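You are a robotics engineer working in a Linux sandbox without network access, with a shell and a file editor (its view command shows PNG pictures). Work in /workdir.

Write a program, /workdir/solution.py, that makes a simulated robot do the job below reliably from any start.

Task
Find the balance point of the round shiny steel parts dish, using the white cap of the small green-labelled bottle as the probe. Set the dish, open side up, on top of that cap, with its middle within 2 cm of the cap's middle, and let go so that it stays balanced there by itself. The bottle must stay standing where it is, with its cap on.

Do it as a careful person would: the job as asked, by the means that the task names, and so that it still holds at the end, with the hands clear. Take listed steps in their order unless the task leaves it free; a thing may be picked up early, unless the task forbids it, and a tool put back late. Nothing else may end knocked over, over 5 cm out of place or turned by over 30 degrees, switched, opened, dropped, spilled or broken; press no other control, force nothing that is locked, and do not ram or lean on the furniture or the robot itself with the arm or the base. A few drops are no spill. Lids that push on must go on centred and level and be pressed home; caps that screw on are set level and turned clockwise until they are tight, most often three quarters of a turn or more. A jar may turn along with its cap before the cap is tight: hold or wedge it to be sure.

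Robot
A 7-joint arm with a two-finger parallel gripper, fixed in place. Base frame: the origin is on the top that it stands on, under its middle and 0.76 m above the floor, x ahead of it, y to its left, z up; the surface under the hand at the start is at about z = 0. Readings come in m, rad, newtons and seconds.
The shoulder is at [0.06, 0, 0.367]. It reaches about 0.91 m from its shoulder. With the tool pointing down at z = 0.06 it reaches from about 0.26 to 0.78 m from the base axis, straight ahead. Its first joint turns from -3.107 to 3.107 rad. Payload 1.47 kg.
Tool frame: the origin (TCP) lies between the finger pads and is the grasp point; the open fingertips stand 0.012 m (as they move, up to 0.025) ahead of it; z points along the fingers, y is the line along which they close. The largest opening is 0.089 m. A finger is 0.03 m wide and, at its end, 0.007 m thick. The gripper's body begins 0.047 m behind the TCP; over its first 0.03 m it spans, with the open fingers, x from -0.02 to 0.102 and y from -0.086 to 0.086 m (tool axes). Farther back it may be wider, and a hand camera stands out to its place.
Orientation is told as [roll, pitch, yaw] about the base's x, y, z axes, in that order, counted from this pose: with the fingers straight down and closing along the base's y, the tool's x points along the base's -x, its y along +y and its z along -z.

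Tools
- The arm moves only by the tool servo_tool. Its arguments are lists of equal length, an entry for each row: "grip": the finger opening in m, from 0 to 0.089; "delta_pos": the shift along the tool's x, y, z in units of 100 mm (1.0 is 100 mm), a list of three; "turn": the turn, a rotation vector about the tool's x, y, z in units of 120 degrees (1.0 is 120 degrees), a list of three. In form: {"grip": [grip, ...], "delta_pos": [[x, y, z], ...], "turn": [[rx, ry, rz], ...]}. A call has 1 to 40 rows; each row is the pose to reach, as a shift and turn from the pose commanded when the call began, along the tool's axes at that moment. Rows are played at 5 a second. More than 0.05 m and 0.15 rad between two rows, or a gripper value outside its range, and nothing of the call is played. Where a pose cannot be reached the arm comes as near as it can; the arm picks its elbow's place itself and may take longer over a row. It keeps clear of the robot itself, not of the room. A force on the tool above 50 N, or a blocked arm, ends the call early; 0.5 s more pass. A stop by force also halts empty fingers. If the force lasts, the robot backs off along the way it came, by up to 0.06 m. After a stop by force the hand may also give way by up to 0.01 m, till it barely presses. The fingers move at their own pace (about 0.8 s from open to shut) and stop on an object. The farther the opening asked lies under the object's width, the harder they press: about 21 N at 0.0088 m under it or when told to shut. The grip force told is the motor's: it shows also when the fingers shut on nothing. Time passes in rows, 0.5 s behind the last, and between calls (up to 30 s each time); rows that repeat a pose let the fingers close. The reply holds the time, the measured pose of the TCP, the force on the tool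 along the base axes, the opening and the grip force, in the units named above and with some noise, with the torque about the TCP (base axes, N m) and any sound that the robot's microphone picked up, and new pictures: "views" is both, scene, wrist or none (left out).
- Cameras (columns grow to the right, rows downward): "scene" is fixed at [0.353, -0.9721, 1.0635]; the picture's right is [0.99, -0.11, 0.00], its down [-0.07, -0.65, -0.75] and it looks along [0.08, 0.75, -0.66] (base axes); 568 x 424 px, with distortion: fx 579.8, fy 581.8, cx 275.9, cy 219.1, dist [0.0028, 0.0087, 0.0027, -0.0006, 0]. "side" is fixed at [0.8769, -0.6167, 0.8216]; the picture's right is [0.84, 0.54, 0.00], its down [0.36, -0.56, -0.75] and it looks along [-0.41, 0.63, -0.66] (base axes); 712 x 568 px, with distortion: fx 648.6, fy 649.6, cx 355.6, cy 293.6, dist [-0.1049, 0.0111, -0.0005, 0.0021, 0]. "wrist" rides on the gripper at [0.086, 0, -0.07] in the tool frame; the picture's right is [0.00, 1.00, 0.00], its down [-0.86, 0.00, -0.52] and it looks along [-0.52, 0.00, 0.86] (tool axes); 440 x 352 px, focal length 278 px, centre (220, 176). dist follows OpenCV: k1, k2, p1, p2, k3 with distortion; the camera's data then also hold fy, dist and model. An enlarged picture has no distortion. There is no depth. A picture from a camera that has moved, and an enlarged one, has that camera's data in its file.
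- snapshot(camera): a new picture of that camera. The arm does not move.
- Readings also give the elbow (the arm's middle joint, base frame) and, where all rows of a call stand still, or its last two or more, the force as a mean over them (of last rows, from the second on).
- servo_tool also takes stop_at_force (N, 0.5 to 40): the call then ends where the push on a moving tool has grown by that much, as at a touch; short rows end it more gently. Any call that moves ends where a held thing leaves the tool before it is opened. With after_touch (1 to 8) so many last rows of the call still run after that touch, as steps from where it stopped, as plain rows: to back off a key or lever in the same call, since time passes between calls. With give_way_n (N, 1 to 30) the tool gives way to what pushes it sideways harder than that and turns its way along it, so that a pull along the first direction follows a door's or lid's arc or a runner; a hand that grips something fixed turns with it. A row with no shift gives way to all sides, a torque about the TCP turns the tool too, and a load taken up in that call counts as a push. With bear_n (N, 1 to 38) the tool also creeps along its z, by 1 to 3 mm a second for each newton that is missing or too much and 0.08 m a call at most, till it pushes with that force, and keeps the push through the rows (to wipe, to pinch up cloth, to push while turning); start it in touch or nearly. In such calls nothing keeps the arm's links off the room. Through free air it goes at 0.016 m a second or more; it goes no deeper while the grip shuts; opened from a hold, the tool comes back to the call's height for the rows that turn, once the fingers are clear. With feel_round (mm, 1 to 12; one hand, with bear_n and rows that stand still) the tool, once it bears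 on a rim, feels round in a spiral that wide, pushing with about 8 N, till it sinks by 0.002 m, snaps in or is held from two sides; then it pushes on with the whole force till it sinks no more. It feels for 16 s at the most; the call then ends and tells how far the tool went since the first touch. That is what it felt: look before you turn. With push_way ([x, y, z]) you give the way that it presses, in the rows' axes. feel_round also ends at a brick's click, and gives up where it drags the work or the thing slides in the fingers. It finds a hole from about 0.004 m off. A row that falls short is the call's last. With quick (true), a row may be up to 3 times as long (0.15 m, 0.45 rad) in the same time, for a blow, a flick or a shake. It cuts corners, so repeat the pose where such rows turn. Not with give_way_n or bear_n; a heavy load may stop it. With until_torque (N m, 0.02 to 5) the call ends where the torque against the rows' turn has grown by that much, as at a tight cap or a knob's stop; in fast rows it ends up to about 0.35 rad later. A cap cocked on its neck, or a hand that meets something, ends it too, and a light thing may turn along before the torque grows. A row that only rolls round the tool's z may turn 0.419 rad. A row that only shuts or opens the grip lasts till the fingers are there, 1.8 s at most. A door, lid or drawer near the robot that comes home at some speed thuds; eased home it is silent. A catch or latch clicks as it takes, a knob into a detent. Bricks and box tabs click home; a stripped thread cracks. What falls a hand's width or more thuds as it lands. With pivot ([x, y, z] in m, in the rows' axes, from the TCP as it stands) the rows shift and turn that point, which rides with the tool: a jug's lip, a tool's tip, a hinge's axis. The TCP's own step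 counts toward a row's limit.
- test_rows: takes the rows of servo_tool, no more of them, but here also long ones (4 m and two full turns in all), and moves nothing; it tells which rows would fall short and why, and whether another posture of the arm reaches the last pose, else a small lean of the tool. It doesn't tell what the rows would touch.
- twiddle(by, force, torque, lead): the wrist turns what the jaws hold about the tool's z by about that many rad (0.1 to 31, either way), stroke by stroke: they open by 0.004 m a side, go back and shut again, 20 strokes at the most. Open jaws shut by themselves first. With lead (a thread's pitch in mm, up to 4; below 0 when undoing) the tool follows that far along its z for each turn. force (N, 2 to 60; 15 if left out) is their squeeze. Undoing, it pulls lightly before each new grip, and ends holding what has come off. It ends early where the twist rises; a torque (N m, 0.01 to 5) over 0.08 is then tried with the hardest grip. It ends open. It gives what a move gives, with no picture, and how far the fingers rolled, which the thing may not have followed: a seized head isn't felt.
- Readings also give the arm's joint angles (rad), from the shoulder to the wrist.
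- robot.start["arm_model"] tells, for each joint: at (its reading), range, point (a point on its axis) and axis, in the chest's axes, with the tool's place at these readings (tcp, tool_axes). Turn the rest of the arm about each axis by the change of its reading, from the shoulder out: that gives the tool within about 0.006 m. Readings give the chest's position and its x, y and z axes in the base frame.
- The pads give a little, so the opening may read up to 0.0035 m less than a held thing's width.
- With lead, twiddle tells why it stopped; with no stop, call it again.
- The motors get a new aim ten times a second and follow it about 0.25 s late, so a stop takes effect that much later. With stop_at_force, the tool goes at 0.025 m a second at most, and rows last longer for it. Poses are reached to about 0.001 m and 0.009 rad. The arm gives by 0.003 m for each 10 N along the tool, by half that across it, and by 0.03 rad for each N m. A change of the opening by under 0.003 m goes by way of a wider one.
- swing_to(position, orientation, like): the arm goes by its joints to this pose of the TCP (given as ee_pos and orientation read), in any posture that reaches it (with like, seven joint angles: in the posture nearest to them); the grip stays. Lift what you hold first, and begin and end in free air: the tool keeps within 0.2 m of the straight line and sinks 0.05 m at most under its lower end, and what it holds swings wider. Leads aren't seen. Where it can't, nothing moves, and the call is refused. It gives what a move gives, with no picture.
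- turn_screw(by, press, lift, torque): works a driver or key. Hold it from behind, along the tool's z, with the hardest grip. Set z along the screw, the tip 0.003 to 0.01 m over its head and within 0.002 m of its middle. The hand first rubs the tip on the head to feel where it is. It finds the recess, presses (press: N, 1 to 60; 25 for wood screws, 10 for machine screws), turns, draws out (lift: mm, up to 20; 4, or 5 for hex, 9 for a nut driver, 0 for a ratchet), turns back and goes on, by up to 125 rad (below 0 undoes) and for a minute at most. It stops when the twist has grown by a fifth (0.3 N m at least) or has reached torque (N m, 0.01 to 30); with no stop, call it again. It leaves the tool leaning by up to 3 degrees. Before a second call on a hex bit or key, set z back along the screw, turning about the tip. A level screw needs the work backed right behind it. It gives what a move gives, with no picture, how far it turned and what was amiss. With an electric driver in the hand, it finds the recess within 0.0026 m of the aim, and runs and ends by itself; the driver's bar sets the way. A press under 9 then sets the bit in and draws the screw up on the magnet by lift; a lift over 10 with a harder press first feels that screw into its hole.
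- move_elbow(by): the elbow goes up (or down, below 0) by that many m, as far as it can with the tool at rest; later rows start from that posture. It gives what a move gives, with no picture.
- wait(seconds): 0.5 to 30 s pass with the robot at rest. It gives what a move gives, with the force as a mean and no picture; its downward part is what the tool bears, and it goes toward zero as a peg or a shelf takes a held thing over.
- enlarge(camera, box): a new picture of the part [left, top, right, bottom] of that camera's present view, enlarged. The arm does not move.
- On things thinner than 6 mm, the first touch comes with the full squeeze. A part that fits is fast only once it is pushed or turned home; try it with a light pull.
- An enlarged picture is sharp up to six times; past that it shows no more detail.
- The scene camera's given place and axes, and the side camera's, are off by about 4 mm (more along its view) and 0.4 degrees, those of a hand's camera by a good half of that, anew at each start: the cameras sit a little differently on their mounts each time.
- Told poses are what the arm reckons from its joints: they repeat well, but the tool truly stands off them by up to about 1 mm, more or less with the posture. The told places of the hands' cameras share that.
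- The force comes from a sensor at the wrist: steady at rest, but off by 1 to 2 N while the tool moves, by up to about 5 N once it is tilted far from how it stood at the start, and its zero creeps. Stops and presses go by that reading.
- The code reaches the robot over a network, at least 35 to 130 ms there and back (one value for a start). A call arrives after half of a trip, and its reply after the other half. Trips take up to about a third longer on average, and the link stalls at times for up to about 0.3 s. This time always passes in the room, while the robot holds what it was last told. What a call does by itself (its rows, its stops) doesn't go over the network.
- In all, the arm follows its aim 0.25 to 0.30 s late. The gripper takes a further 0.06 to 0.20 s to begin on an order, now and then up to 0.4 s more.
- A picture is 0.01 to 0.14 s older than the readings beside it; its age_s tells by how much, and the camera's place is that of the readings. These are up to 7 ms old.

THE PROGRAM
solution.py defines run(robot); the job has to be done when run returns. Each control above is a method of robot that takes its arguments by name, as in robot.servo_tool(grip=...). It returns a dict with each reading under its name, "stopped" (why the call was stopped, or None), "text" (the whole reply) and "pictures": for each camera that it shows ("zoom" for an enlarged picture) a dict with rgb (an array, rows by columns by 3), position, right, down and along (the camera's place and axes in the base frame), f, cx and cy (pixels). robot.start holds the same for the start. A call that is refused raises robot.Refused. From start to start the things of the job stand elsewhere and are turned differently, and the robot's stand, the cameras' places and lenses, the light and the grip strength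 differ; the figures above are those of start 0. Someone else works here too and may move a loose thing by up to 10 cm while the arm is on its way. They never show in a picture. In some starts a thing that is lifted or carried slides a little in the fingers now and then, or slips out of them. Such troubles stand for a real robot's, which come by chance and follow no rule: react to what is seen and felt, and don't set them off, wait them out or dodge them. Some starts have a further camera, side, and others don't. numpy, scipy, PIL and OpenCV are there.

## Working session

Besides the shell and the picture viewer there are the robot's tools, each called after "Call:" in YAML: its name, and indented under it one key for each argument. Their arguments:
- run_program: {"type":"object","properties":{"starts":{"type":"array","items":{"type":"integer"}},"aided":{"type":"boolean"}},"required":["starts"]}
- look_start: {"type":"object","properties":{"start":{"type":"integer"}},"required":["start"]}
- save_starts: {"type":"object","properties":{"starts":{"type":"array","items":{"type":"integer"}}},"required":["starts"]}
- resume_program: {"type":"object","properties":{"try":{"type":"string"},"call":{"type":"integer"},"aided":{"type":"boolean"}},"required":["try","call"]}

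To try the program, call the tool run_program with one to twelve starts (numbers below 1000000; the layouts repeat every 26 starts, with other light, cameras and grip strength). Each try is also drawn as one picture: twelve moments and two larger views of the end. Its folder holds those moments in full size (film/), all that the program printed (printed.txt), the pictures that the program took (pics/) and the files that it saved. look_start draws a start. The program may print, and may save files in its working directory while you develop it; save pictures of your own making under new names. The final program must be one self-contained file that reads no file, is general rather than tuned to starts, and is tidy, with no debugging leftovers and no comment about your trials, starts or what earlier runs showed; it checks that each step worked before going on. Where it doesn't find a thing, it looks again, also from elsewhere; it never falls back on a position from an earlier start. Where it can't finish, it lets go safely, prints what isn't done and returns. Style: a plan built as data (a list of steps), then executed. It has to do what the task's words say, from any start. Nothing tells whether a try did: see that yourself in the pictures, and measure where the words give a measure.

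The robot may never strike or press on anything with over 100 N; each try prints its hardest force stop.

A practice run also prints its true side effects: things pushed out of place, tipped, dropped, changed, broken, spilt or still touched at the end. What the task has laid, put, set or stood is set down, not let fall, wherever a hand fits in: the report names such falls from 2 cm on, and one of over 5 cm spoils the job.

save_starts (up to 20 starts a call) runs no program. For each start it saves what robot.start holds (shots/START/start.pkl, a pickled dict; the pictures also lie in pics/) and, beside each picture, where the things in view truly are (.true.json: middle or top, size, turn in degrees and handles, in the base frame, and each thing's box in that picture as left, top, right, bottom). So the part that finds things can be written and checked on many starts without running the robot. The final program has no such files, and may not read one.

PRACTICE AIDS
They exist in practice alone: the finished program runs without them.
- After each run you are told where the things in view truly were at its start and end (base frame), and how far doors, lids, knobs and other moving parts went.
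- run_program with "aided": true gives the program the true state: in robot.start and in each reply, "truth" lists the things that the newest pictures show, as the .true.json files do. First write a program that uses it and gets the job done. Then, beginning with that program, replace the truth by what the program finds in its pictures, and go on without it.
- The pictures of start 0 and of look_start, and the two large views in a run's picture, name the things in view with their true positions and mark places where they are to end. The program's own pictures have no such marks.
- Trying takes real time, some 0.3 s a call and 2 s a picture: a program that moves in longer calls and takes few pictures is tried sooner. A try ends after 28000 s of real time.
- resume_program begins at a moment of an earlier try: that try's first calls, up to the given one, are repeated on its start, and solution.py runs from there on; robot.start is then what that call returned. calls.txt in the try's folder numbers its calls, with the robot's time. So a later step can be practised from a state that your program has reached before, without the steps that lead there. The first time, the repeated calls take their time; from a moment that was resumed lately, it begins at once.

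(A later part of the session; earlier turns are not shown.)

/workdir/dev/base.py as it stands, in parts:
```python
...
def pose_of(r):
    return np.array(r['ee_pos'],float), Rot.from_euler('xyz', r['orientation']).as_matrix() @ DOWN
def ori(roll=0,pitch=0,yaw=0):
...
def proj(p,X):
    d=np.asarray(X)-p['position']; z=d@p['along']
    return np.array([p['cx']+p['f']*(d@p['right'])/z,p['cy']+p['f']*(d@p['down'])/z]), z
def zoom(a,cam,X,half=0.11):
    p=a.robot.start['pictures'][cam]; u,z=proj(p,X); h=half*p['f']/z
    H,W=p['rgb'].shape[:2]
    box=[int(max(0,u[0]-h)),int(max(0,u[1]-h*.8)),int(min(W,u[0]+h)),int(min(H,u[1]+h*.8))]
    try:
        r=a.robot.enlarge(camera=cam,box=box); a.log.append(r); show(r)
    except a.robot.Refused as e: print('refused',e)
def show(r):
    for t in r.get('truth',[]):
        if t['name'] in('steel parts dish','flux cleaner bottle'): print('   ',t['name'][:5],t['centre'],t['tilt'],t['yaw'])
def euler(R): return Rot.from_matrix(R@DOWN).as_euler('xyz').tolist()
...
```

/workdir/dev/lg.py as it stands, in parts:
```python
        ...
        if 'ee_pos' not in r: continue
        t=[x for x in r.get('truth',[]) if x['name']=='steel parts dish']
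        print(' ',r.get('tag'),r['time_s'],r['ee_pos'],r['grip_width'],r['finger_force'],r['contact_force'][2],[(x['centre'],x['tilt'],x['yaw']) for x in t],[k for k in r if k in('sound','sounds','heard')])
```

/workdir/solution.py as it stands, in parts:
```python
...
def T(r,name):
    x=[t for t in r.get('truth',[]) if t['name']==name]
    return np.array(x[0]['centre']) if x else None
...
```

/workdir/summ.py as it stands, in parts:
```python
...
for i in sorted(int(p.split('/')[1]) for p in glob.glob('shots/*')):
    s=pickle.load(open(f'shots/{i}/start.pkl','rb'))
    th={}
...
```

View /tmp/a.png

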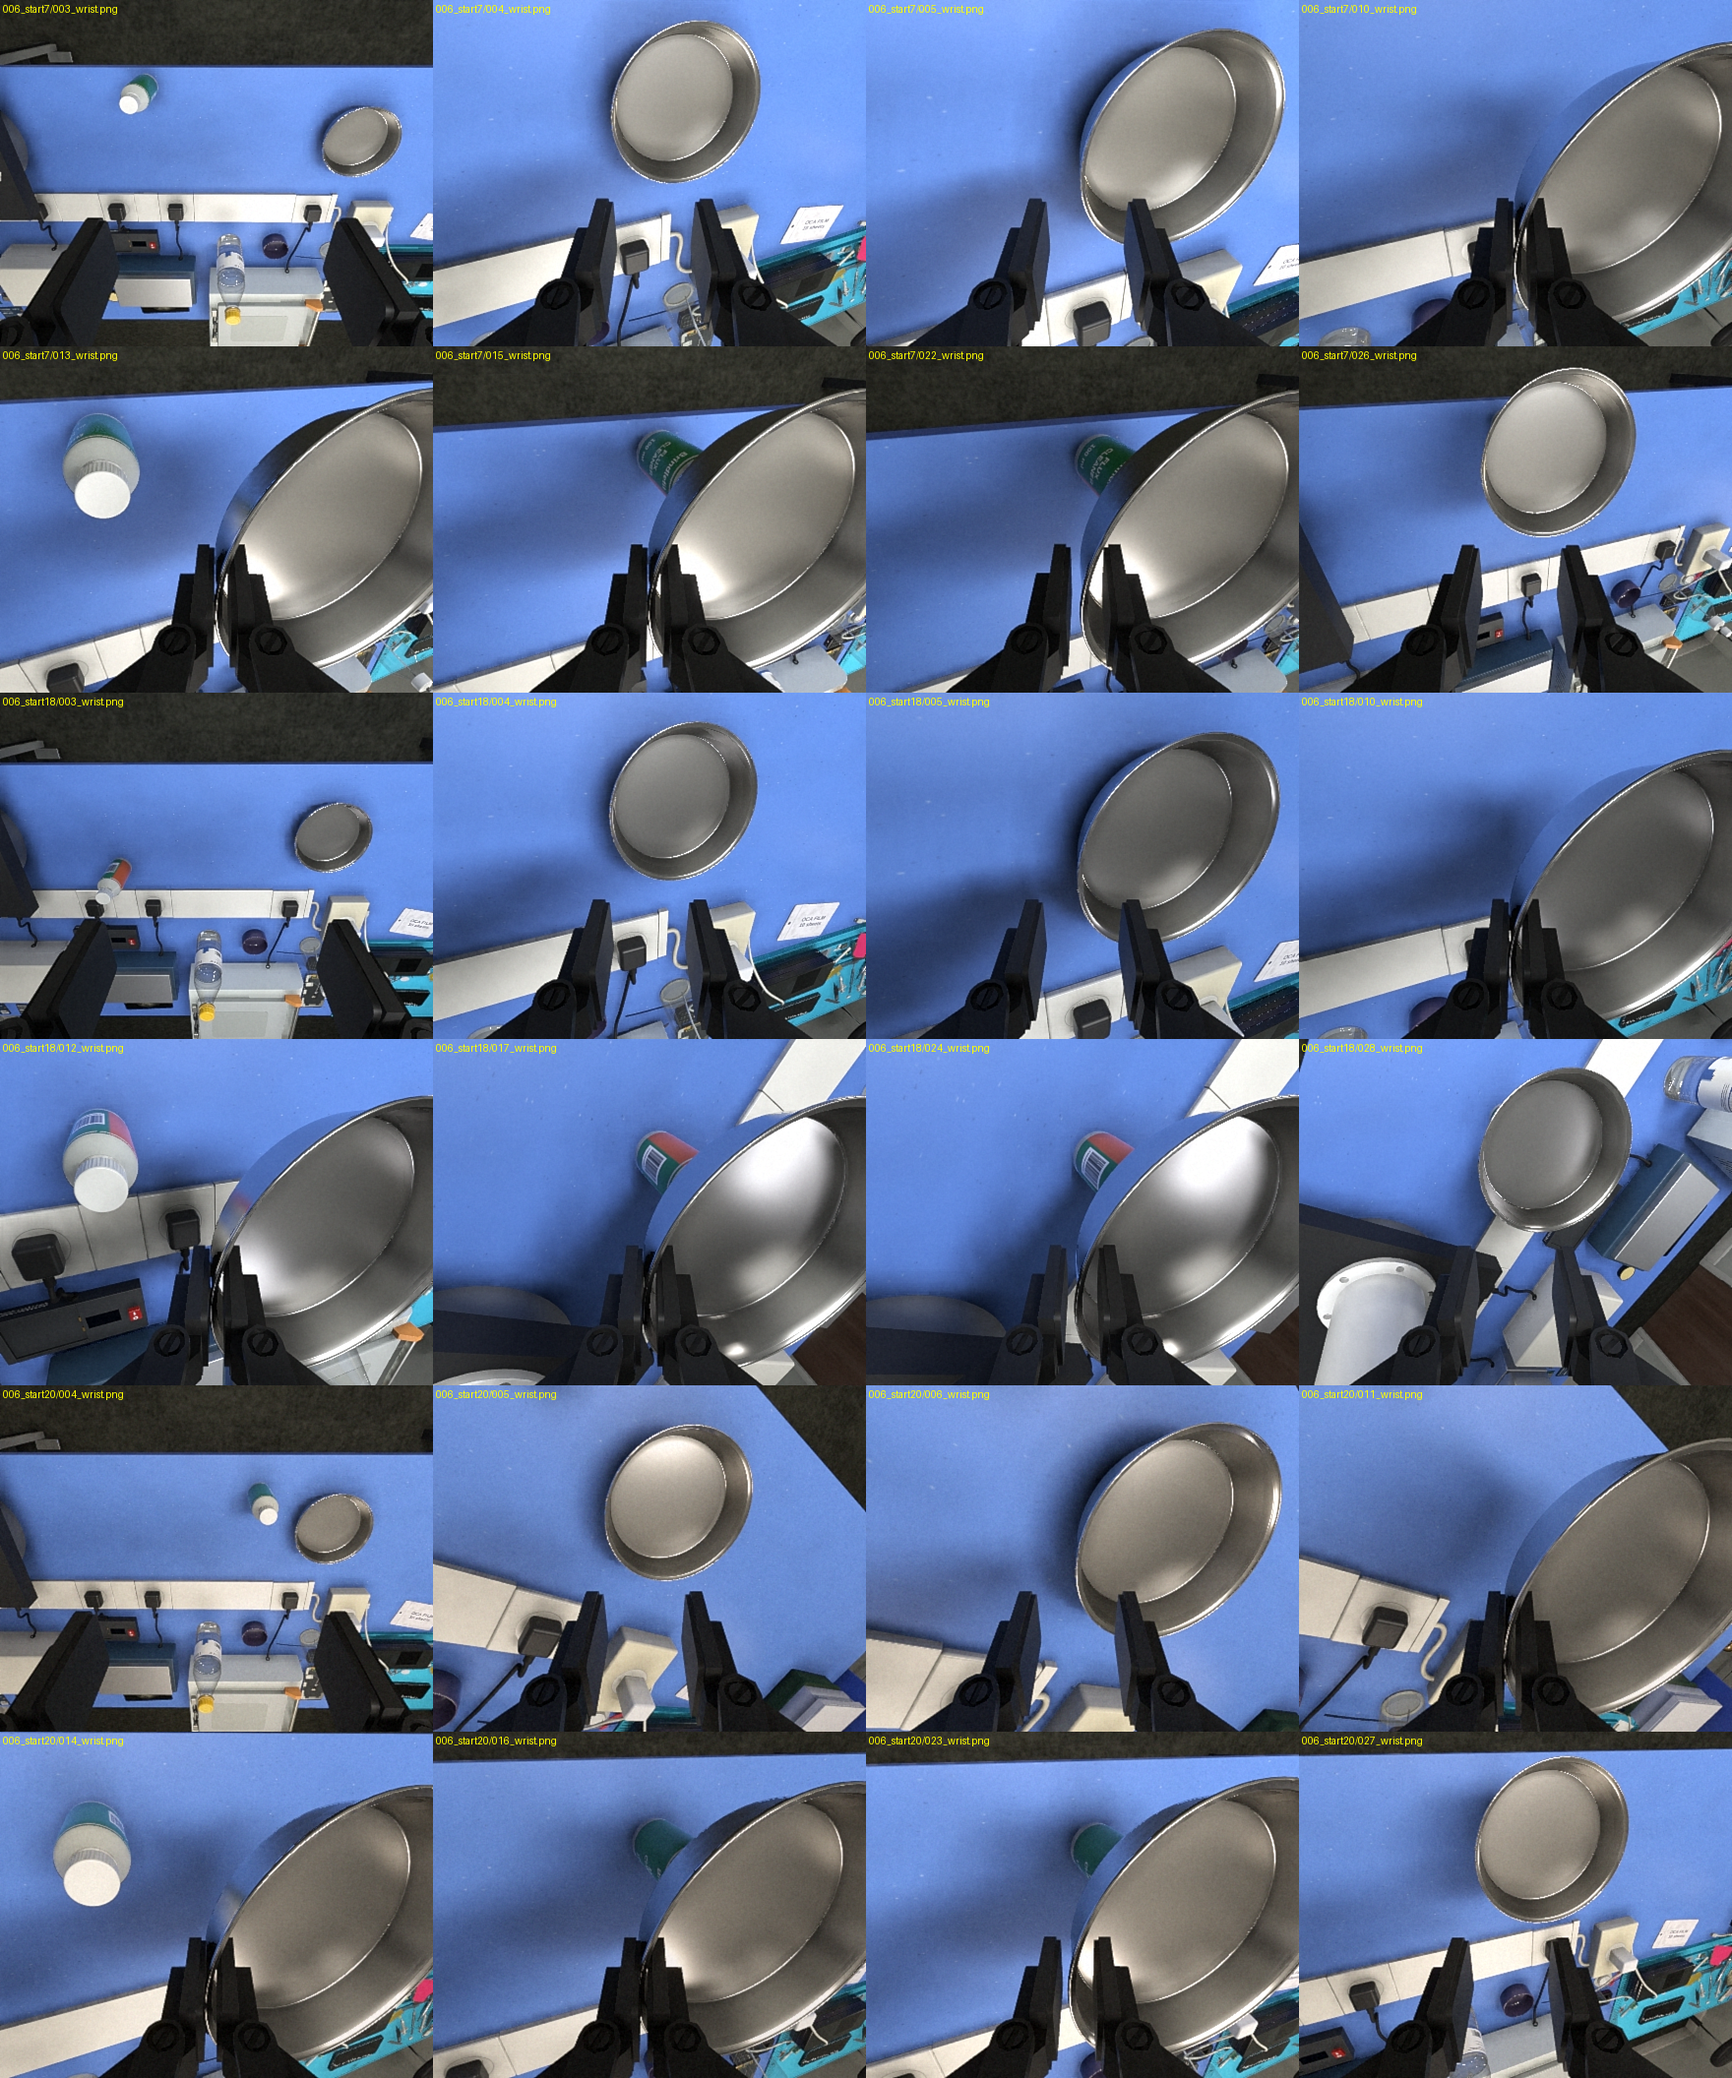

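```bash
cd /workdir; cat > dev/vision.py <<'E'
from dataclasses import dataclass

import cv2
import numpy as np
from scipy import ndimage
from scipy.spatial.transform import Rotation

UP = np.array([0.0, 0.0, 1.0])
TOOL_DOWN = np.diag([-1.0, 1.0, -1.0])

# Shapes, as rings (radius, height over the thing's foot) in metres.
DISH_RIM = (0.0745, 0.042)
DISH_FLOOR = (0.0625, 0.0145)
DISH_BELLY = (0.066, 0.012)
CAP_TOP = (0.0138, 0.122)
CAP_SKIRT = (0.0138, 0.106)
LABEL_TOP = (0.023, 0.088)
LABEL_FOOT = (0.023, 0.012)


def unit(v):
    return v / np.linalg.norm(v, axis=-1, keepdims=True)


def about_z(angle):
    return Rotation.from_euler("z", angle).as_matrix()


def ramp(value, low, high):
    return np.clip((value - low) / (high - low), 0.0, 1.0)


@dataclass
class Pose:
    """A frame in the base frame: for a thing, the middle of its foot with z along its axis."""
    at: np.ndarray
    axes: np.ndarray

    @staticmethod
    def upright(x, y, z=0.0):
        return Pose(np.array([x, y, z], float), np.eye(3))

    def place(self, points):
        return np.asarray(points) @ self.axes.T + self.at

    def local(self, points):
        return (np.asarray(points) - self.at) @ self.axes

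    def __matmul__(self, other):
        return Pose(self.place(other.at), self.axes @ other.axes)

    def inverse(self):
        return Pose(-self.at @ self.axes, self.axes.T)

    def shifted(self, by):
        return Pose(self.at + by, self.axes)

    @property
    def tilt(self):
        return float(np.arccos(np.clip(self.axes[2, 2], -1.0, 1.0)))


def ring(shape, count):
    """Points on a ring and the ring's direction at each, in the thing's own frame."""
    angle = np.linspace(0.0, 2 * np.pi, count, endpoint=False)
    cos, sin = np.cos(angle), np.sin(angle)
    return (np.c_[shape[0] * cos, shape[0] * sin, np.full(count, shape[1])],
            np.c_[-sin, cos, np.zeros(count)])


def behind(shape, eye, points):
    """Which points the eye sees through the disc that a ring bounds."""
    share = (shape[1] - eye[2]) / (points[:, 2] - eye[2])
    crossing = eye[:2] + share[:, None] * (points[:, :2] - eye[:2])
    return (share > 0) & (share < 0.999) & (np.linalg.norm(crossing, axis=1) < shape[0])


def dish_outline(eye):
    """The rim, and as much of the floor's edge as shows through the opening."""
    rim, rim_way = ring(DISH_RIM, 90)
    floor, floor_way = ring(DISH_FLOOR, 72)
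    shows = behind((DISH_RIM[0] - 0.003, DISH_RIM[1]), eye, floor)
    return np.r_[rim, floor[shows]], np.r_[rim_way, floor_way[shows]]


def bottle_outline(eye):
    """The cap's edge, the label's borders and the body's two sides, as far as they show."""
    parts = [ring(CAP_TOP, 48), ring(LABEL_TOP, 40)]
    foot, foot_way = ring(LABEL_FOOT, 40)
    facing = np.sum((eye[:2] - foot[:, :2]) * foot[:, :2], axis=1) > 0
    parts.append((foot[facing], foot_way[facing]))
    radius, distance = LABEL_TOP[0], np.linalg.norm(eye[:2])
    if distance > 1.2 * radius:
        heights = np.linspace(LABEL_FOOT[1], LABEL_TOP[1], 16)
        for side in (-1, 1):
            angle = np.arctan2(eye[1], eye[0]) + side * np.arccos(radius / distance)
            edge = np.tile([radius * np.cos(angle), radius * np.sin(angle)], (16, 1))
            parts.append((np.c_[edge, heights], np.tile(UP, (16, 1))))
    points, ways = (np.concatenate(part) for part in zip(*parts))
    hidden = behind(CAP_TOP, eye, points) | behind(CAP_SKIRT, eye, points)
    return points[~hidden], ways[~hidden]


class View:
    """One picture with its camera, and a mask of the pixels that nothing known covers."""

    def __init__(self, picture):
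        self.rgb = np.asarray(picture["rgb"], np.float32)
        self.eye = np.asarray(picture["position"], float)
        self.axes = np.array([picture[name] for name in ("right", "down", "along")], float)
        self.focal = np.array([picture["f"], picture.get("fy", picture["f"])])
        self.centre = np.array([picture["cx"], picture["cy"]])
        self.dist = np.asarray(picture.get("dist", np.zeros(5)), float)
        self.free = np.ones(self.rgb.shape[:2], np.float32)
        self._edges = {}

    def project(self, points):
        local = (points - self.eye) @ self.axes.T
        flat = local[..., :2] / np.maximum(local[..., 2:], 1e-3)
        if self.dist.any():
            k1, k2, p1, p2, k3 = self.dist
            x, y = flat[..., 0], flat[..., 1]
            r2 = np.minimum(x * x + y * y, 1.5)
            gain = 1 + r2 * (k1 + r2 * (k2 + r2 * k3))
            flat = np.stack([x * gain + 2 * p1 * x * y + p2 * (r2 + 2 * x * x),
                             y * gain + p1 * (r2 + 2 * y * y) + 2 * p2 * x * y], axis=-1)
        return np.clip(flat * self.focal + self.centre - 0.5, -3e4, 3e4)

    def cover(self, points, margin):
        """Masks the convex body that these points span."""
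        hull = cv2.convexHull(np.round(self.project(points)).astype(np.int32))
        cv2.fillConvexPoly(self.free, hull, 0.0)
        cv2.polylines(self.free, [hull], True, 0.0, 2 * margin + 1)

    def cover_fingers(self, tool, opening):
        sections = ((0.025, 0.0, 0.008), (-0.010, 0.0, 0.020), (-0.030, 0.0, 0.040))
        for side in (-1, 1):
            self.cover(tool.place([(x, side * (opening / 2 + y), z) for x in (-0.016, 0.016)
                                   for z, *across in sections for y in across]), 4)

    def cover_dish(self, dish):
        self.cover(dish.place(np.r_[ring(DISH_RIM, 48)[0], ring(DISH_BELLY, 48)[0]]), 4)

    @staticmethod
    def sample(image, pixels):
        """The image's values at pixels given as (candidates, points, 2); zero outside."""
        pixels = pixels.astype(np.float32)
        return np.concatenate([cv2.remap(image, pixels[i:i + 30000], None, cv2.INTER_LINEAR)
                               for i in range(0, len(pixels), 30000)])

    def edges(self, blur):
        """Edge direction (as a doubled angle) times a strength that levels off at one."""
        if not self._edges:
            tone = cv2.GaussianBlur(np.log(self.rgb + 25.0), (0, 0), 0.8)
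            dx, dy = (cv2.Sobel(tone, cv2.CV_32F, i, 1 - i, scale=1 / 8) for i in (1, 0))
            xx, yy, xy = (np.sum(a * b, axis=2) for a, b in ((dx, dx), (dy, dy), (dx, dy)))
            self._edges[0] = np.dstack([xx - yy, 2 * xy]) / (xx + yy + 0.05 ** 2)[..., None]
        if blur not in self._edges:
            self._edges[blur] = cv2.GaussianBlur(self._edges[0], (0, 0), blur)
        return self._edges[blur]

    def support(self, points, ways, blur, least=0.35):
        """How well picture edges run along each candidate outline, from 0 to about 1."""
        pixels = self.project(points)
        way = self.project(points + 1e-3 * ways) - pixels
        du, dv = way[..., 0], way[..., 1]
        edge = self.sample(self.edges(blur), pixels)
        along = (edge[..., 0] * (dv * dv - du * du) - edge[..., 1] * 2 * du * dv)
        along /= du * du + dv * dv + 1e-12
        free = self.sample(self.free, pixels)
        return np.sum(along * free, axis=1) / np.maximum(free.sum(axis=1), least * free.shape[1])

    def colours(self):
        """Maps, from 0 to 1, of the label's colours, of white and of plain grey."""
        red, green, blue = np.log(cv2.GaussianBlur(self.rgb, (0, 0), 0.7) + 8.0).transpose(2, 0, 1)
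        leaf = ramp(green - red, 0.2, 0.45) * ramp(green - blue, -0.25, -0.05)
        orange = ramp(red - green, 0.2, 0.45) * ramp(red - blue, 0.0, 0.25)
        grey = ramp(np.maximum(abs(red - green), abs(blue - green)), 0.32, 0.2)
        return np.maximum(leaf, orange), grey * ramp(green, np.log(70), np.log(110)), grey


def fit(view, outline, guess, shift, tip=0.0, pivot=None, blurs=(5.0, 2.5, 1.2), least=0.35):
    """Moves a pose until its outline lies on the picture's edges; gives (pose, support).

    shift (per base axis) and tip (about the pivot) say how far off the guess may be.
    """
    random = np.random.default_rng(0)
    pose, spread = guess, np.r_[shift, tip, tip, 0.0]
    pivot = guess.at if pivot is None else pivot
    shape, count = np.diag(spread), 900 if tip else 400
    for blur in blurs:
        points, ways = outline(pose.local(view.eye))
        for _ in range(3):
            moves = random.standard_normal((count, 6)) @ shape
            moves[0] = 0.0
            turns = Rotation.from_rotvec(moves[:, 3:]).as_matrix().transpose(0, 2, 1)
            tried = (pose.place(points) - pivot) @ turns + (pivot + moves[:, :3])[:, None]
            scores = view.support(tried, ways @ pose.axes.T @ turns, blur, least)
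            best = np.argsort(-scores)[:count // 25]
            move, turn = moves[best[0]], turns[best[0]].T
            pose = Pose(turn @ (pose.at - pivot) + pivot + move[:3], turn @ pose.axes)
            pivot = pivot + move[:3]
            scatter = np.cov(moves[best].T) + np.diag(spread / 40) ** 2
            values, vectors = np.linalg.eigh(scatter)
            shape = 1.2 * (vectors * np.sqrt(np.maximum(values, 0.0))).T
            count = 300
    return pose, float(scores[best[0]])


GRID_STEP = 0.005
GRID = np.stack(np.meshgrid(np.arange(0.15, 1.05, GRID_STEP), np.arange(-0.45, 0.45, GRID_STEP),
                            [0.0], indexing="ij"), axis=-1)[:, :, 0]


def dish_evidence(view, height=0.0):
    """For each spot of the bench: how much it looks like the dish's rim round a grey inside."""
    spots = GRID.reshape(-1, 1, 3) + height * UP
    rim, ways = ring(DISH_RIM, 36)
    scale = view.focal[0] / np.linalg.norm(view.eye - [0.6, 0.0, 0.0])
    edge = view.support(spots + rim, ways, round(max(1.2, 0.0025 * scale), 1), least=0.7)
    pixels = view.project(spots + ring((0.7 * DISH_RIM[0], DISH_RIM[1]), 12)[0])
    free = view.sample(view.free, pixels)
    grey = np.sum(view.sample(view.colours()[2], pixels) * free, axis=1) / (free.sum(axis=1) + 0.5)
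    return (np.maximum(edge, 0.0) * grey).reshape(GRID.shape[:2])


def bottle_evidence(view):
    """For each spot of the bench: how much it looks like a white top on a narrow label."""
    spots = GRID.reshape(-1, 3)
    front = unit((view.eye - spots) * [1, 1, 0] + 1e-9)
    frame = np.stack([front, np.cross(UP, front), np.broadcast_to(UP, front.shape)], axis=1)
    label, white, _ = view.colours()

    def share(image, offsets):
        pixels = view.project(spots[:, None] + np.array(offsets) @ frame)
        return view.sample(image * view.free, pixels).mean(axis=1)

    radius, heights = LABEL_TOP[0], np.linspace(LABEL_FOOT[1], LABEL_TOP[1], 6)[1:-1]
    body = share(label, [(radius * np.cos(a), radius * np.sin(a), z)
                         for a in (-0.8, -0.3, 0.3, 0.8) for z in heights])
    beside = share(label, [(0.0, side * 1.5 * radius, z) for side in (-1, 1) for z in heights])
    top = share(white, np.r_[ring((0.6 * CAP_TOP[0], CAP_TOP[1]), 6)[0],
                             [(0.016, y, 0.094) for y in (-0.009, 0.0, 0.009)]])
    return (np.maximum(body - beside, 0.0) * top ** 2).reshape(GRID.shape[:2])


def best_spot(maps, slack=5):
    """The spot that the views agree on, allowing for their mounting errors; (pose, evidence)."""
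    total = sum(ndimage.maximum_filter(m, slack) + 0.05 * m for m in maps)
    index = np.unravel_index(np.argmax(total), total.shape)
    return Pose(GRID[index].copy(), np.eye(3)), float(total[index])
E
cat > dev/t_search.py <<'E'
import sys,pickle,json,glob,time; sys.path.insert(0,'dev')
from vision import *
def tool(r): return Pose(np.array(r['ee_pos']),Rotation.from_euler('xyz',r['orientation']).as_matrix()@TOOL_DOWN)
def tr(things):
    d=[t['centre'][:2] for t in things if t['name']=='steel parts dish']
    b=[t['centre'][:2] for t in things if t['name']=='flux cleaner bottle' or (t['name']=='lid' and abs(t['size'][0]-.028)<.001)]
    return np.array(d[0]),np.array(b[0])
def rep(m,t):
    dist=np.linalg.norm(GRID[...,:2]-t,axis=-1); near=np.where(dist<0.025,m,0)
    i=np.unravel_index(np.argmax(near),m.shape)
    return '%.2f/%.2f(%2.0f)'%(near.max(),m[dist>0.04].max(),dist[i]*1000 if near.max()>0 else -1)
for i in range(40):
    s=pickle.load(open(f'shots/{i}/start.pkl','rb'))
    th=sum([json.load(open(f))['things'] for f in glob.glob(f'shots/{i}/pics/*.true.json')],[])
    d,b=tr(th); D=[];B=[];t0=time.time()
    for c in ('scene','side','wrist'):
        v=View(s['pictures'][c])
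        if c=='wrist': v.cover_fingers(tool(s),s['grip_width'])
        D.append(rep(dish_evidence(v),d)); B.append(rep(bottle_evidence(v),b))
    print('%2d'%i,'D',*D,' B',*B,'%.1f'%(time.time()-t0))
for f in sorted(glob.glob('runs/006*/log.pkl')):
    L=pickle.load(open(f,'rb')); r=[x for x in L if x.get('tag')=='survey'][0]; d,b=tr(r['truth']+L[0]['truth'])
    v=View(r['pictures']['wrist']); v.cover_fingers(tool(r),r['grip_width'])
    print(f[9:-8],rep(dish_evidence(v),d),rep(bottle_evidence(v),b))
E
python3 dev/t_search.py
```

```text
 0 D 0.74/0.39(11) 0.70/0.42(10) 0.37/0.27( 5)  B 0.35/0.20( 7) 0.65/0.22(11) 0.44/0.05( 4) 0.8
 1 D 0.76/0.40( 5) 0.66/0.19( 5) 0.67/0.39( 0)  B 0.94/0.10( 7) 0.91/0.14(11) 0.27/0.01( 3) 0.7
 2 D 0.72/0.33( 0) 0.70/0.38( 5) 0.71/0.30( 5)  B 0.77/0.23( 2) 0.79/0.04( 2) 0.00/0.00(-1) 0.7
 3 D 0.71/0.33( 7) 0.71/0.31( 5) 0.43/0.34( 7)  B 0.70/0.28( 9) 1.00/0.48( 6) 0.24/0.01( 6) 0.7
 4 D 0.78/0.37( 7) 0.69/0.27( 0) 0.72/0.30( 5)  B 0.53/0.09( 9) 0.74/0.05( 6) 0.00/0.00(11) 0.7
 5 D 0.73/0.26( 5) 0.71/0.33( 7) 0.65/0.41(10)  B 0.94/0.18(10) 0.83/0.05( 3) 0.04/0.07( 6) 0.7
 6 D 0.73/0.33( 7) 0.65/0.36(11) 0.69/0.32( 5)  B 0.95/0.26(20) 0.59/0.14(12) 0.24/0.01( 4) 0.8
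 7 D 0.74/0.39( 5) 0.70/0.41( 7) 0.42/0.23( 7)  B 0.68/0.20( 7) 0.79/0.15( 8) 0.19/0.00( 3) 0.7
 8 D 0.72/0.39( 7) 0.67/0.28( 5) 0.28/0.36( 5)  B 0.59/0.18( 9) 0.73/0.13( 2) 0.21/0.03( 8) 0.7
 9 D 0.73/0.30( 5) 0.76/0.48(11) 0.38/0.38( 5)  B 0.98/0.48( 8) 0.93/0.21(11) 0.37/0.14( 4) 0.7
10 D 0.76/0.36( 5) 0.63/0.36( 7) 0.53/0.31(11)  B 0.73/0.05( 8) 1.00/0.22(10) 0.27/0.18( 6) 0.7
11 D 0.75/0.30(10) 0.69/0.32( 7) 0.00/0.39(-1)  B 0.98/0.23(12) 0.74/0.22( 1) 0.00/0.07(-1) 0.7
12 D 0.74/0.44( 5) 0.71/0.40( 5) 0.64/0.39( 5)  B 0.90/0.19(11) 0.62/0.25(10) 0.38/0.13( 7) 0.7
13 D 0.72/0.20(11) 0.65/0.34( 0) 0.00/0.17(-1)  B 0.87/0.03(12) 0.41/0.03( 5) 0.00/0.01(-1) 0.7
14 D 0.78/0.38(11) 0.72/0.31( 7) 0.67/0.26( 5)  B 0.92/0.25( 6) 0.77/0.13( 3) 0.00/0.00( 3) 0.7
15 D 0.65/0.35(15) 0.59/0.35( 5) 0.65/0.28( 5)  B 0.61/0.25(24) 0.79/0.22(12) 0.01/0.00( 4) 0.7
16 D 0.72/0.38(10) 0.73/0.28( 5) 0.47/0.38( 5)  B 0.93/0.14( 8) 0.86/0.26( 3) 0.44/0.10( 8) 0.7
17 D 0.65/0.30( 7) 0.70/0.40( 0) 0.60/0.29(11)  B 0.94/0.08( 9) 0.79/0.09( 3) 0.01/0.00( 3) 0.7
18 D 0.73/0.28( 7) 0.72/0.26( 7) 0.71/0.28( 5)  B 0.90/0.14( 4) 0.79/0.28(11) 0.00/0.00(-1) 0.7
19 D 0.70/0.33( 5) 0.69/0.25( 5) 0.22/0.22(10)  B 0.65/0.16( 6) 0.67/0.19( 9) 0.44/0.09(18) 0.7
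20 D 0.72/0.32( 5) 0.70/0.27( 5) 0.72/0.35( 0)  B 0.48/0.06( 7) 0.71/0.24( 6) 0.02/0.21(13) 0.7
21 D 0.71/0.26(10) 0.70/0.21( 5) 0.49/0.36( 5)  B 0.94/0.26(10) 0.96/0.16( 7) 0.08/0.17( 3) 0.7
22 D 0.74/0.33( 7) 0.67/0.28( 5) 0.72/0.28( 0)  B 0.53/0.12( 4) 0.90/0.20( 7) 0.03/0.00( 6) 0.7
23 D 0.63/0.40( 0) 0.71/0.32( 0) 0.00/0.20(-1)  B 1.00/0.22( 7) 0.53/0.01( 3) 0.06/0.00( 4) 0.7
24 D 0.72/0.27( 5) 0.70/0.27( 5) 0.69/0.35( 5)  B 0.86/0.15( 1) 0.74/0.30( 7) 0.09/0.00( 6) 0.7
25 D 0.76/0.35( 0) 0.62/0.29( 0) 0.29/0.21( 5)  B 0.92/0.09( 2) 0.94/0.19( 9) 0.00/0.00(-1) 0.7
26 D 0.70/0.30( 5) 0.71/0.26( 0) 0.62/0.36( 0)  B 1.00/0.21( 8) 0.86/0.41( 9) 0.09/0.09( 4) 0.8
27 D 0.77/0.37( 5) 0.77/0.43( 7) 0.69/0.33(10)  B 0.76/0.23( 8) 0.96/0.21( 8) 0.00/0.00( 4) 0.8
28 D 0.75/0.29( 7) 0.66/0.33( 5) 0.74/0.29( 0)  B 0.92/0.22( 7) 0.73/0.38( 6) 0.25/0.01( 2) 0.7
29 D 0.75/0.37( 7) 0.76/0.29( 0) 0.00/0.18(-1)  B 0.96/0.22(24) 0.81/0.20( 6) 0.00/0.00(-1) 0.7
30 D 0.72/0.27( 5) 0.69/0.32( 7) 0.69/0.27( 0)  B 0.85/0.10(11) 0.57/0.08( 7) 0.16/0.00( 2) 0.8
31 D 0.73/0.25( 5) 0.71/0.33( 7) 0.00/0.29(-1)  B 0.94/0.20( 7) 0.86/0.23(12) 0.00/0.02(-1) 0.7
32 D 0.74/0.29(10) 0.64/0.26( 0) 0.70/0.28( 0)  B 0.87/0.18(15) 0.98/0.23( 6) 0.64/0.08( 6) 0.7
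33 D 0.69/0.27(11) 0.75/0.35( 5) 0.66/0.29( 5)  B 0.62/0.38(11) 0.99/0.21( 4) 0.00/0.00(12) 0.8
34 D 0.73/0.28( 5) 0.72/0.31( 7) 0.37/0.30(10)  B 0.64/0.17( 7) 0.79/0.16( 9) 0.20/0.14( 9) 0.7
35 D 0.73/0.37(11) 0.72/0.29( 0) 0.00/0.31(-1)  B 0.96/0.22(18) 1.00/0.17( 3) 0.01/0.04(11) 0.7
36 D 0.68/0.38( 5) 0.63/0.29(10) 0.65/0.32( 7)  B 0.99/0.24(14) 0.94/0.34(17) 0.12/0.02( 4) 0.7
37 D 0.72/0.33( 5) 0.72/0.26( 0) 0.67/0.33( 7)  B 0.92/0.05(13) 0.99/0.28( 1) 0.07/0.11( 9) 0.7
38 D 0.75/0.37(10) 0.74/0.26( 0) 0.40/0.21(10)  B 0.67/0.17(11) 0.77/0.22( 5) 0.39/0.00( 0) 0.7
39 D 0.76/0.27( 7) 0.73/0.34(10) 0.00/0.40(-1)  B 0.98/0.20( 2) 0.75/0.09( 2) 0.00/0.18(-1) 0.7
start1 0.72/0.42( 0) 0.53/0.07( 5)
start12 0.70/0.43( 7) 0.30/0.09( 0)
start14 0.72/0.42( 0) 0.63/0.09( 5)
start18 0.74/0.38( 5) 0.05/0.05( 7)
start19 0.71/0.43( 7) 0.24/0.08( 2)
start2 0.74/0.44( 5) 0.58/0.04( 3)
start20 0.74/0.40( 0) 0.30/0.07( 5)
start22 0.73/0.40( 0) 0.28/0.06( 6)
start3 0.74/0.34( 5) 0.86/0.15( 9)
start5 0.72/0.43( 5) 0.59/0.08( 3)
start6 0.73/0.44( 0) 0.68/0.07( 5)
start7 0.69/0.43( 5) 0.60/0.08( 3)
```

```bash
cd /workdir; cat > dev/common.py <<'E'
import sys,pickle,json,glob,time; sys.path.insert(0,'dev')
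import numpy as np
def things(r):
    d=[t for t in r['truth'] if t['name']=='steel parts dish']
    b=[t['centre'][:2] for t in r['truth'] if t['name']=='flux cleaner bottle' or (t['name']=='lid' and abs(t['size'][0]-.028)<.001)]
    return (np.array(d[0]['centre'])-[0,0,0.021] if d else None),(d[0]['tilt'] if d else None),(np.array(b[0]) if b else None)
E
cat > dev/t_cal.py <<'E'
import sys; sys.path.insert(0,'dev')
from common import *
import vision as V
from vision import *
def tool(r): return Pose(np.array(r['ee_pos']),Rotation.from_euler('xyz',r['orientation']).as_matrix()@TOOL_DOWN)
D=[];B=[]
for f in sorted(glob.glob('runs/006*/log.pkl')):
    for r in pickle.load(open(f,'rb')):
        if r.get('tag') in('high','hover','final','away','look','over'):
            v=View(r['pictures']['wrist']); v.cover_fingers(tool(r),r['grip_width']); d,tl,b=things(r)
            if r['tag'] in('look','over'):
                v.cover_dish(Pose(d,np.eye(3))); B.append((v,Pose.upright(*b),r['tag']))
            else: D.append((v,Pose(d,np.eye(3))))
def scan(items,r0,z0,dr,dz,facing=False):
    S=np.zeros((len(dr),len(dz)))
    for v,p in items:
        for i,a in enumerate(dr):
            for j,b in enumerate(dz):
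                pts,w=ring((r0+a/1000,z0+b/1000),72)
                if facing:
                    e=p.local(v.eye); k=np.sum((e[:2]-pts[:,:2])*pts[:,:2],1)>0; pts,w=pts[k],w[k]
                if len(pts): S[i,j]+=v.support(p.place(pts)[None],w,1.2)[0]/len(items)
    print(r0,z0,'dz',dz); 
    for a,s in zip(dr,S): print('  %+.1f'%a,np.round(s,2))
D=[(v,fit(v,dish_outline,p,[.003,.003,0])[0]) for v,p in D]
scan(D,*DISH_RIM,[-2,-1,0,1,2],[-2,-1,0,1,2]); scan(D,*DISH_FLOOR,[-2,-1,0,1,2],[-3,-2,-1,0,1,2])
B2=[(v,fit(v,bottle_outline,p,[.003,.003,0],least=.2)[0]) for v,p,t in B]
Lk=[x for x,y in zip(B2,B) if y[2]=='look']
scan(Lk,*CAP_TOP,[-1,-.5,0,.5,1],[-2,0,2]); scan(Lk,*LABEL_TOP,[-1,-.5,0,.5,1],[-6,-4,-2,0,2,4,6]); scan(B2,*LABEL_FOOT,[-1,0,1],[-12,-8,-4,-2,0,2,4],True)
E
python3 dev/t_cal.py
```

```text
0.0745 0.042 dz [-2, -1, 0, 1, 2]
  -2.0 [0.61 0.6  0.61 0.62 0.63]
  -1.0 [0.67 0.68 0.69 0.71 0.69]
  +0.0 [0.71 0.74 0.76 0.76 0.71]
  +1.0 [0.68 0.71 0.72 0.69 0.61]
  +2.0 [0.59 0.59 0.57 0.52 0.46]
0.0625 0.0145 dz [-3, -2, -1, 0, 1, 2]
  -2.0 [0.42 0.45 0.49 0.53 0.57 0.59]
  -1.0 [0.49 0.53 0.58 0.62 0.65 0.64]
  +0.0 [0.57 0.61 0.65 0.67 0.67 0.64]
  +1.0 [0.61 0.65 0.66 0.65 0.61 0.56]
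  +2.0 [0.62 0.63 0.62 0.57 0.52 0.47]
0.0138 0.122 dz [-2, 0, 2]
  -1.0 [0.48 0.57 0.57]
  -0.5 [0.63 0.76 0.66]
  +0.0 [0.68 0.79 0.66]
  +0.5 [0.61 0.67 0.55]
  +1.0 [0.47 0.44 0.36]
0.023 0.088 dz [-6, -4, -2, 0, 2, 4, 6]
  -1.0 [0.46 0.5  0.52 0.51 0.46 0.39 0.32]
  -0.5 [0.5  0.55 0.57 0.55 0.5  0.42 0.34]
  +0.0 [0.52 0.55 0.55 0.53 0.48 0.42 0.36]
  +0.5 [0.49 0.5  0.49 0.46 0.42 0.39 0.36]
  +1.0 [0.42 0.42 0.39 0.37 0.35 0.34 0.34]
0.023 0.012 dz [-12, -8, -4, -2, 0, 2, 4]
  -1.0 [0.51 0.57 0.59 0.57 0.53 0.46 0.39]
  +0.0 [0.43 0.5  0.57 0.59 0.6  0.57 0.51]
  +1.0 [0.35 0.39 0.47 0.51 0.54 0.56 0.56]
```

```bash
cd /workdir; sed -i 's/^CAP_TOP = .*/CAP_TOP = (0.0137, 0.122)/; s/^CAP_SKIRT = .*/CAP_SKIRT = (0.0137, 0.106)/; s/^LABEL_TOP = .*/LABEL_TOP = (0.0227, 0.086)/; s/^LABEL_FOOT = .*/LABEL_FOOT = (0.0227, 0.011)/' dev/vision.py
cat > dev/t_fit.py <<'E'
import sys; sys.path.insert(0,'dev')
from common import *
from vision import *
from collections import defaultdict
def tool(r): return Pose(np.array(r['ee_pos']),Rotation.from_euler('xyz',r['orientation']).as_matrix()@TOOL_DOWN)
rng=np.random.default_rng(1); out=defaultdict(list)
for f in sorted(glob.glob('runs/006*/log.pkl')):
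    for r in pickle.load(open(f,'rb')):
        tag=r.get('tag')
        if tag in(None,'start','near') or 'wrist' not in r['pictures']: continue
        v=View(r['pictures']['wrist']); T=tool(r); v.cover_fingers(T,r['grip_width']); d,tl,b=things(r)
        if d is None: continue
        t0=time.time()
        if tag in('survey','high','hover'):
            p,s=fit(v,dish_outline,Pose(d+rng.normal(size=3)*[.006,.006,0],np.eye(3)),[.008,.008,0])
        else:
            if r['grip_width']<0.002 or (tag=='astride' and abs(np.linalg.norm((d-T.at)[:2])-.072)>.01): continue
            R=Rotation.from_rotvec(rng.normal(size=3)*[.05,.05,0]).as_matrix(); piv=T.at if tag not in('away','final') else d
            g=Pose(R@(d-piv)+piv+rng.normal(size=3)*.003,R)
            p,s=fit(v,dish_outline,g,[.004]*3,0.07,piv)
        out['D '+tag].append([*((p.place([0,0,.021])-d-[0,0,.021])*1000),np.degrees(p.tilt),tl,s,time.time()-t0])
        if tag in('look','over','touch'):
            v.cover_dish(p); t0=time.time()
            q,s=fit(v,bottle_outline,Pose.upright(*(b+rng.normal(size=2)*.005)),[.008,.008,0],least=.2)
            out['B '+tag].append([*((q.at[:2]-b)*1000),*((q.at-p.at)[:2]*1000-(b-d[:2])*1000),0,s,time.time()-t0])
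np.set_printoptions(precision=2,suppress=True,linewidth=150)
for k,v in out.items():
    v=np.array(v); print(k.ljust(10),len(v),'mean',v.mean(0),'maxabs',abs(v).max(0)[:4],'min s %.2f'%v[:,5].min())
print(np.array(out['B over'])); print(np.array(out['D over']))
E
python3 dev/t_fit.py
```

```text
D survey   12 mean [-0.23  1.3   0.    0.    0.    0.71  0.04] maxabs [3.93 7.21 0.   0.  ] min s 0.68
D high     12 mean [ 0.64 -0.54  0.    0.    0.    0.75  0.05] maxabs [3.28 4.25 0.   0.  ] min s 0.71
D hover    12 mean [ 3.23 -0.54  0.    0.    0.    0.76  0.05] maxabs [29.8   7.05  0.    0.  ] min s 0.65
D astride  10 mean [ 2.84 -0.98 -1.56  0.79  0.    0.72  0.05] maxabs [7.27 4.24 3.98 1.34] min s 0.68
D pinch    10 mean [ 0.81 -0.48 -0.72  1.25  0.    0.73  0.05] maxabs [3.79 4.04 4.59 8.46] min s 0.57
D lift     10 mean [ 1.49 -0.22 -0.76  0.66  0.7   0.77  0.05] maxabs [3.41 3.58 4.34 1.29] min s 0.72
D rise     9 mean [ 0.67 -0.19 -0.08  0.73  0.67  0.77  0.05] maxabs [4.65 3.47 2.61 1.33] min s 0.72
D look     9 mean [ 0.93  0.01 -0.66  0.71  0.56  0.75  0.05] maxabs [4.09 3.82 2.55 1.09] min s 0.68
B look     9 mean [-0.09 -0.16 -0.91 -0.26  0.    0.71  0.03] maxabs [2.73 3.31 5.46 2.15] min s 0.66
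D over     9 mean [ 0.37  0.28 -0.57  0.75  0.67  0.74  0.05] maxabs [4.04 3.08 2.82 1.23] min s 0.68
B over     9 mean [-0.18 -0.1  -0.43 -0.55  0.    0.67  0.03] maxabs [3.35 3.57 3.17 2.69] min s 0.57
D touch    9 mean [ 0.39  0.66 -0.42  0.93  0.44  0.75  0.05] maxabs [4.77 3.78 2.75 2.26] min s 0.69
B touch    9 mean [-0.01 -0.11 -0.41 -0.95  0.    0.67  0.03] maxabs [3.45 3.54 3.34 3.1 ] min s 0.58
D loosen   9 mean [ 1.27 -0.02 -0.79  0.65  0.    0.74  0.05] maxabs [3.18 4.32 4.09 1.26] min s 0.70
D open     9 mean [-0.99  0.47  1.12  0.37  0.    0.74  0.05] maxabs [3.51 4.53 2.87 0.71] min s 0.67
D away     9 mean [ 0.97  0.01 -0.47  0.7   0.    0.75  0.05] maxabs [6.51 3.62 4.82 1.75] min s 0.70
D final    9 mean [ 0.27 -0.54 -0.6   0.97  0.    0.74  0.06] maxabs [3.83 2.49 4.15 1.77] min s 0.70
[[-0.24 -0.35 -3.17  0.25  0.    0.72  0.03]
 [ 0.09  0.8   0.08  0.12  0.    0.58  0.03]
 [-2.02 -2.45  0.63 -0.81  0.    0.77  0.03]
 [-3.13 -0.13 -1.01  0.29  0.    0.69  0.03]
 [-2.55 -0.76 -0.65 -1.42  0.    0.58  0.03]
 [-0.23 -0.99  0.92 -0.2   0.    0.75  0.03]
 [ 1.09  3.57 -2.73  0.57  0.    0.58  0.03]
 [ 2.03 -0.79  1.68 -2.69  0.    0.57  0.03]
 [ 3.35  0.18  0.4  -1.03  0.    0.76  0.03]]
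[[ 2.93 -0.38 -1.2   0.6   0.    0.79  0.06]
 [ 0.14  0.4  -0.57  0.84  1.    0.69  0.05]
 [-2.52 -2.   -0.4   1.06  1.    0.69  0.06]
 [-1.94 -0.58 -2.13  0.66  1.    0.76  0.05]
 [-1.69  0.26  0.3   1.23  1.    0.78  0.05]
 [-0.95 -1.03  1.39  0.85  1.    0.75  0.05]
 [ 4.04  3.08 -2.82  0.6   1.    0.78  0.05]
 [ 0.4   1.6   0.73  0.81  0.    0.68  0.05]
 [ 2.98  1.21 -0.47  0.05  0.    0.79  0.05]]
```

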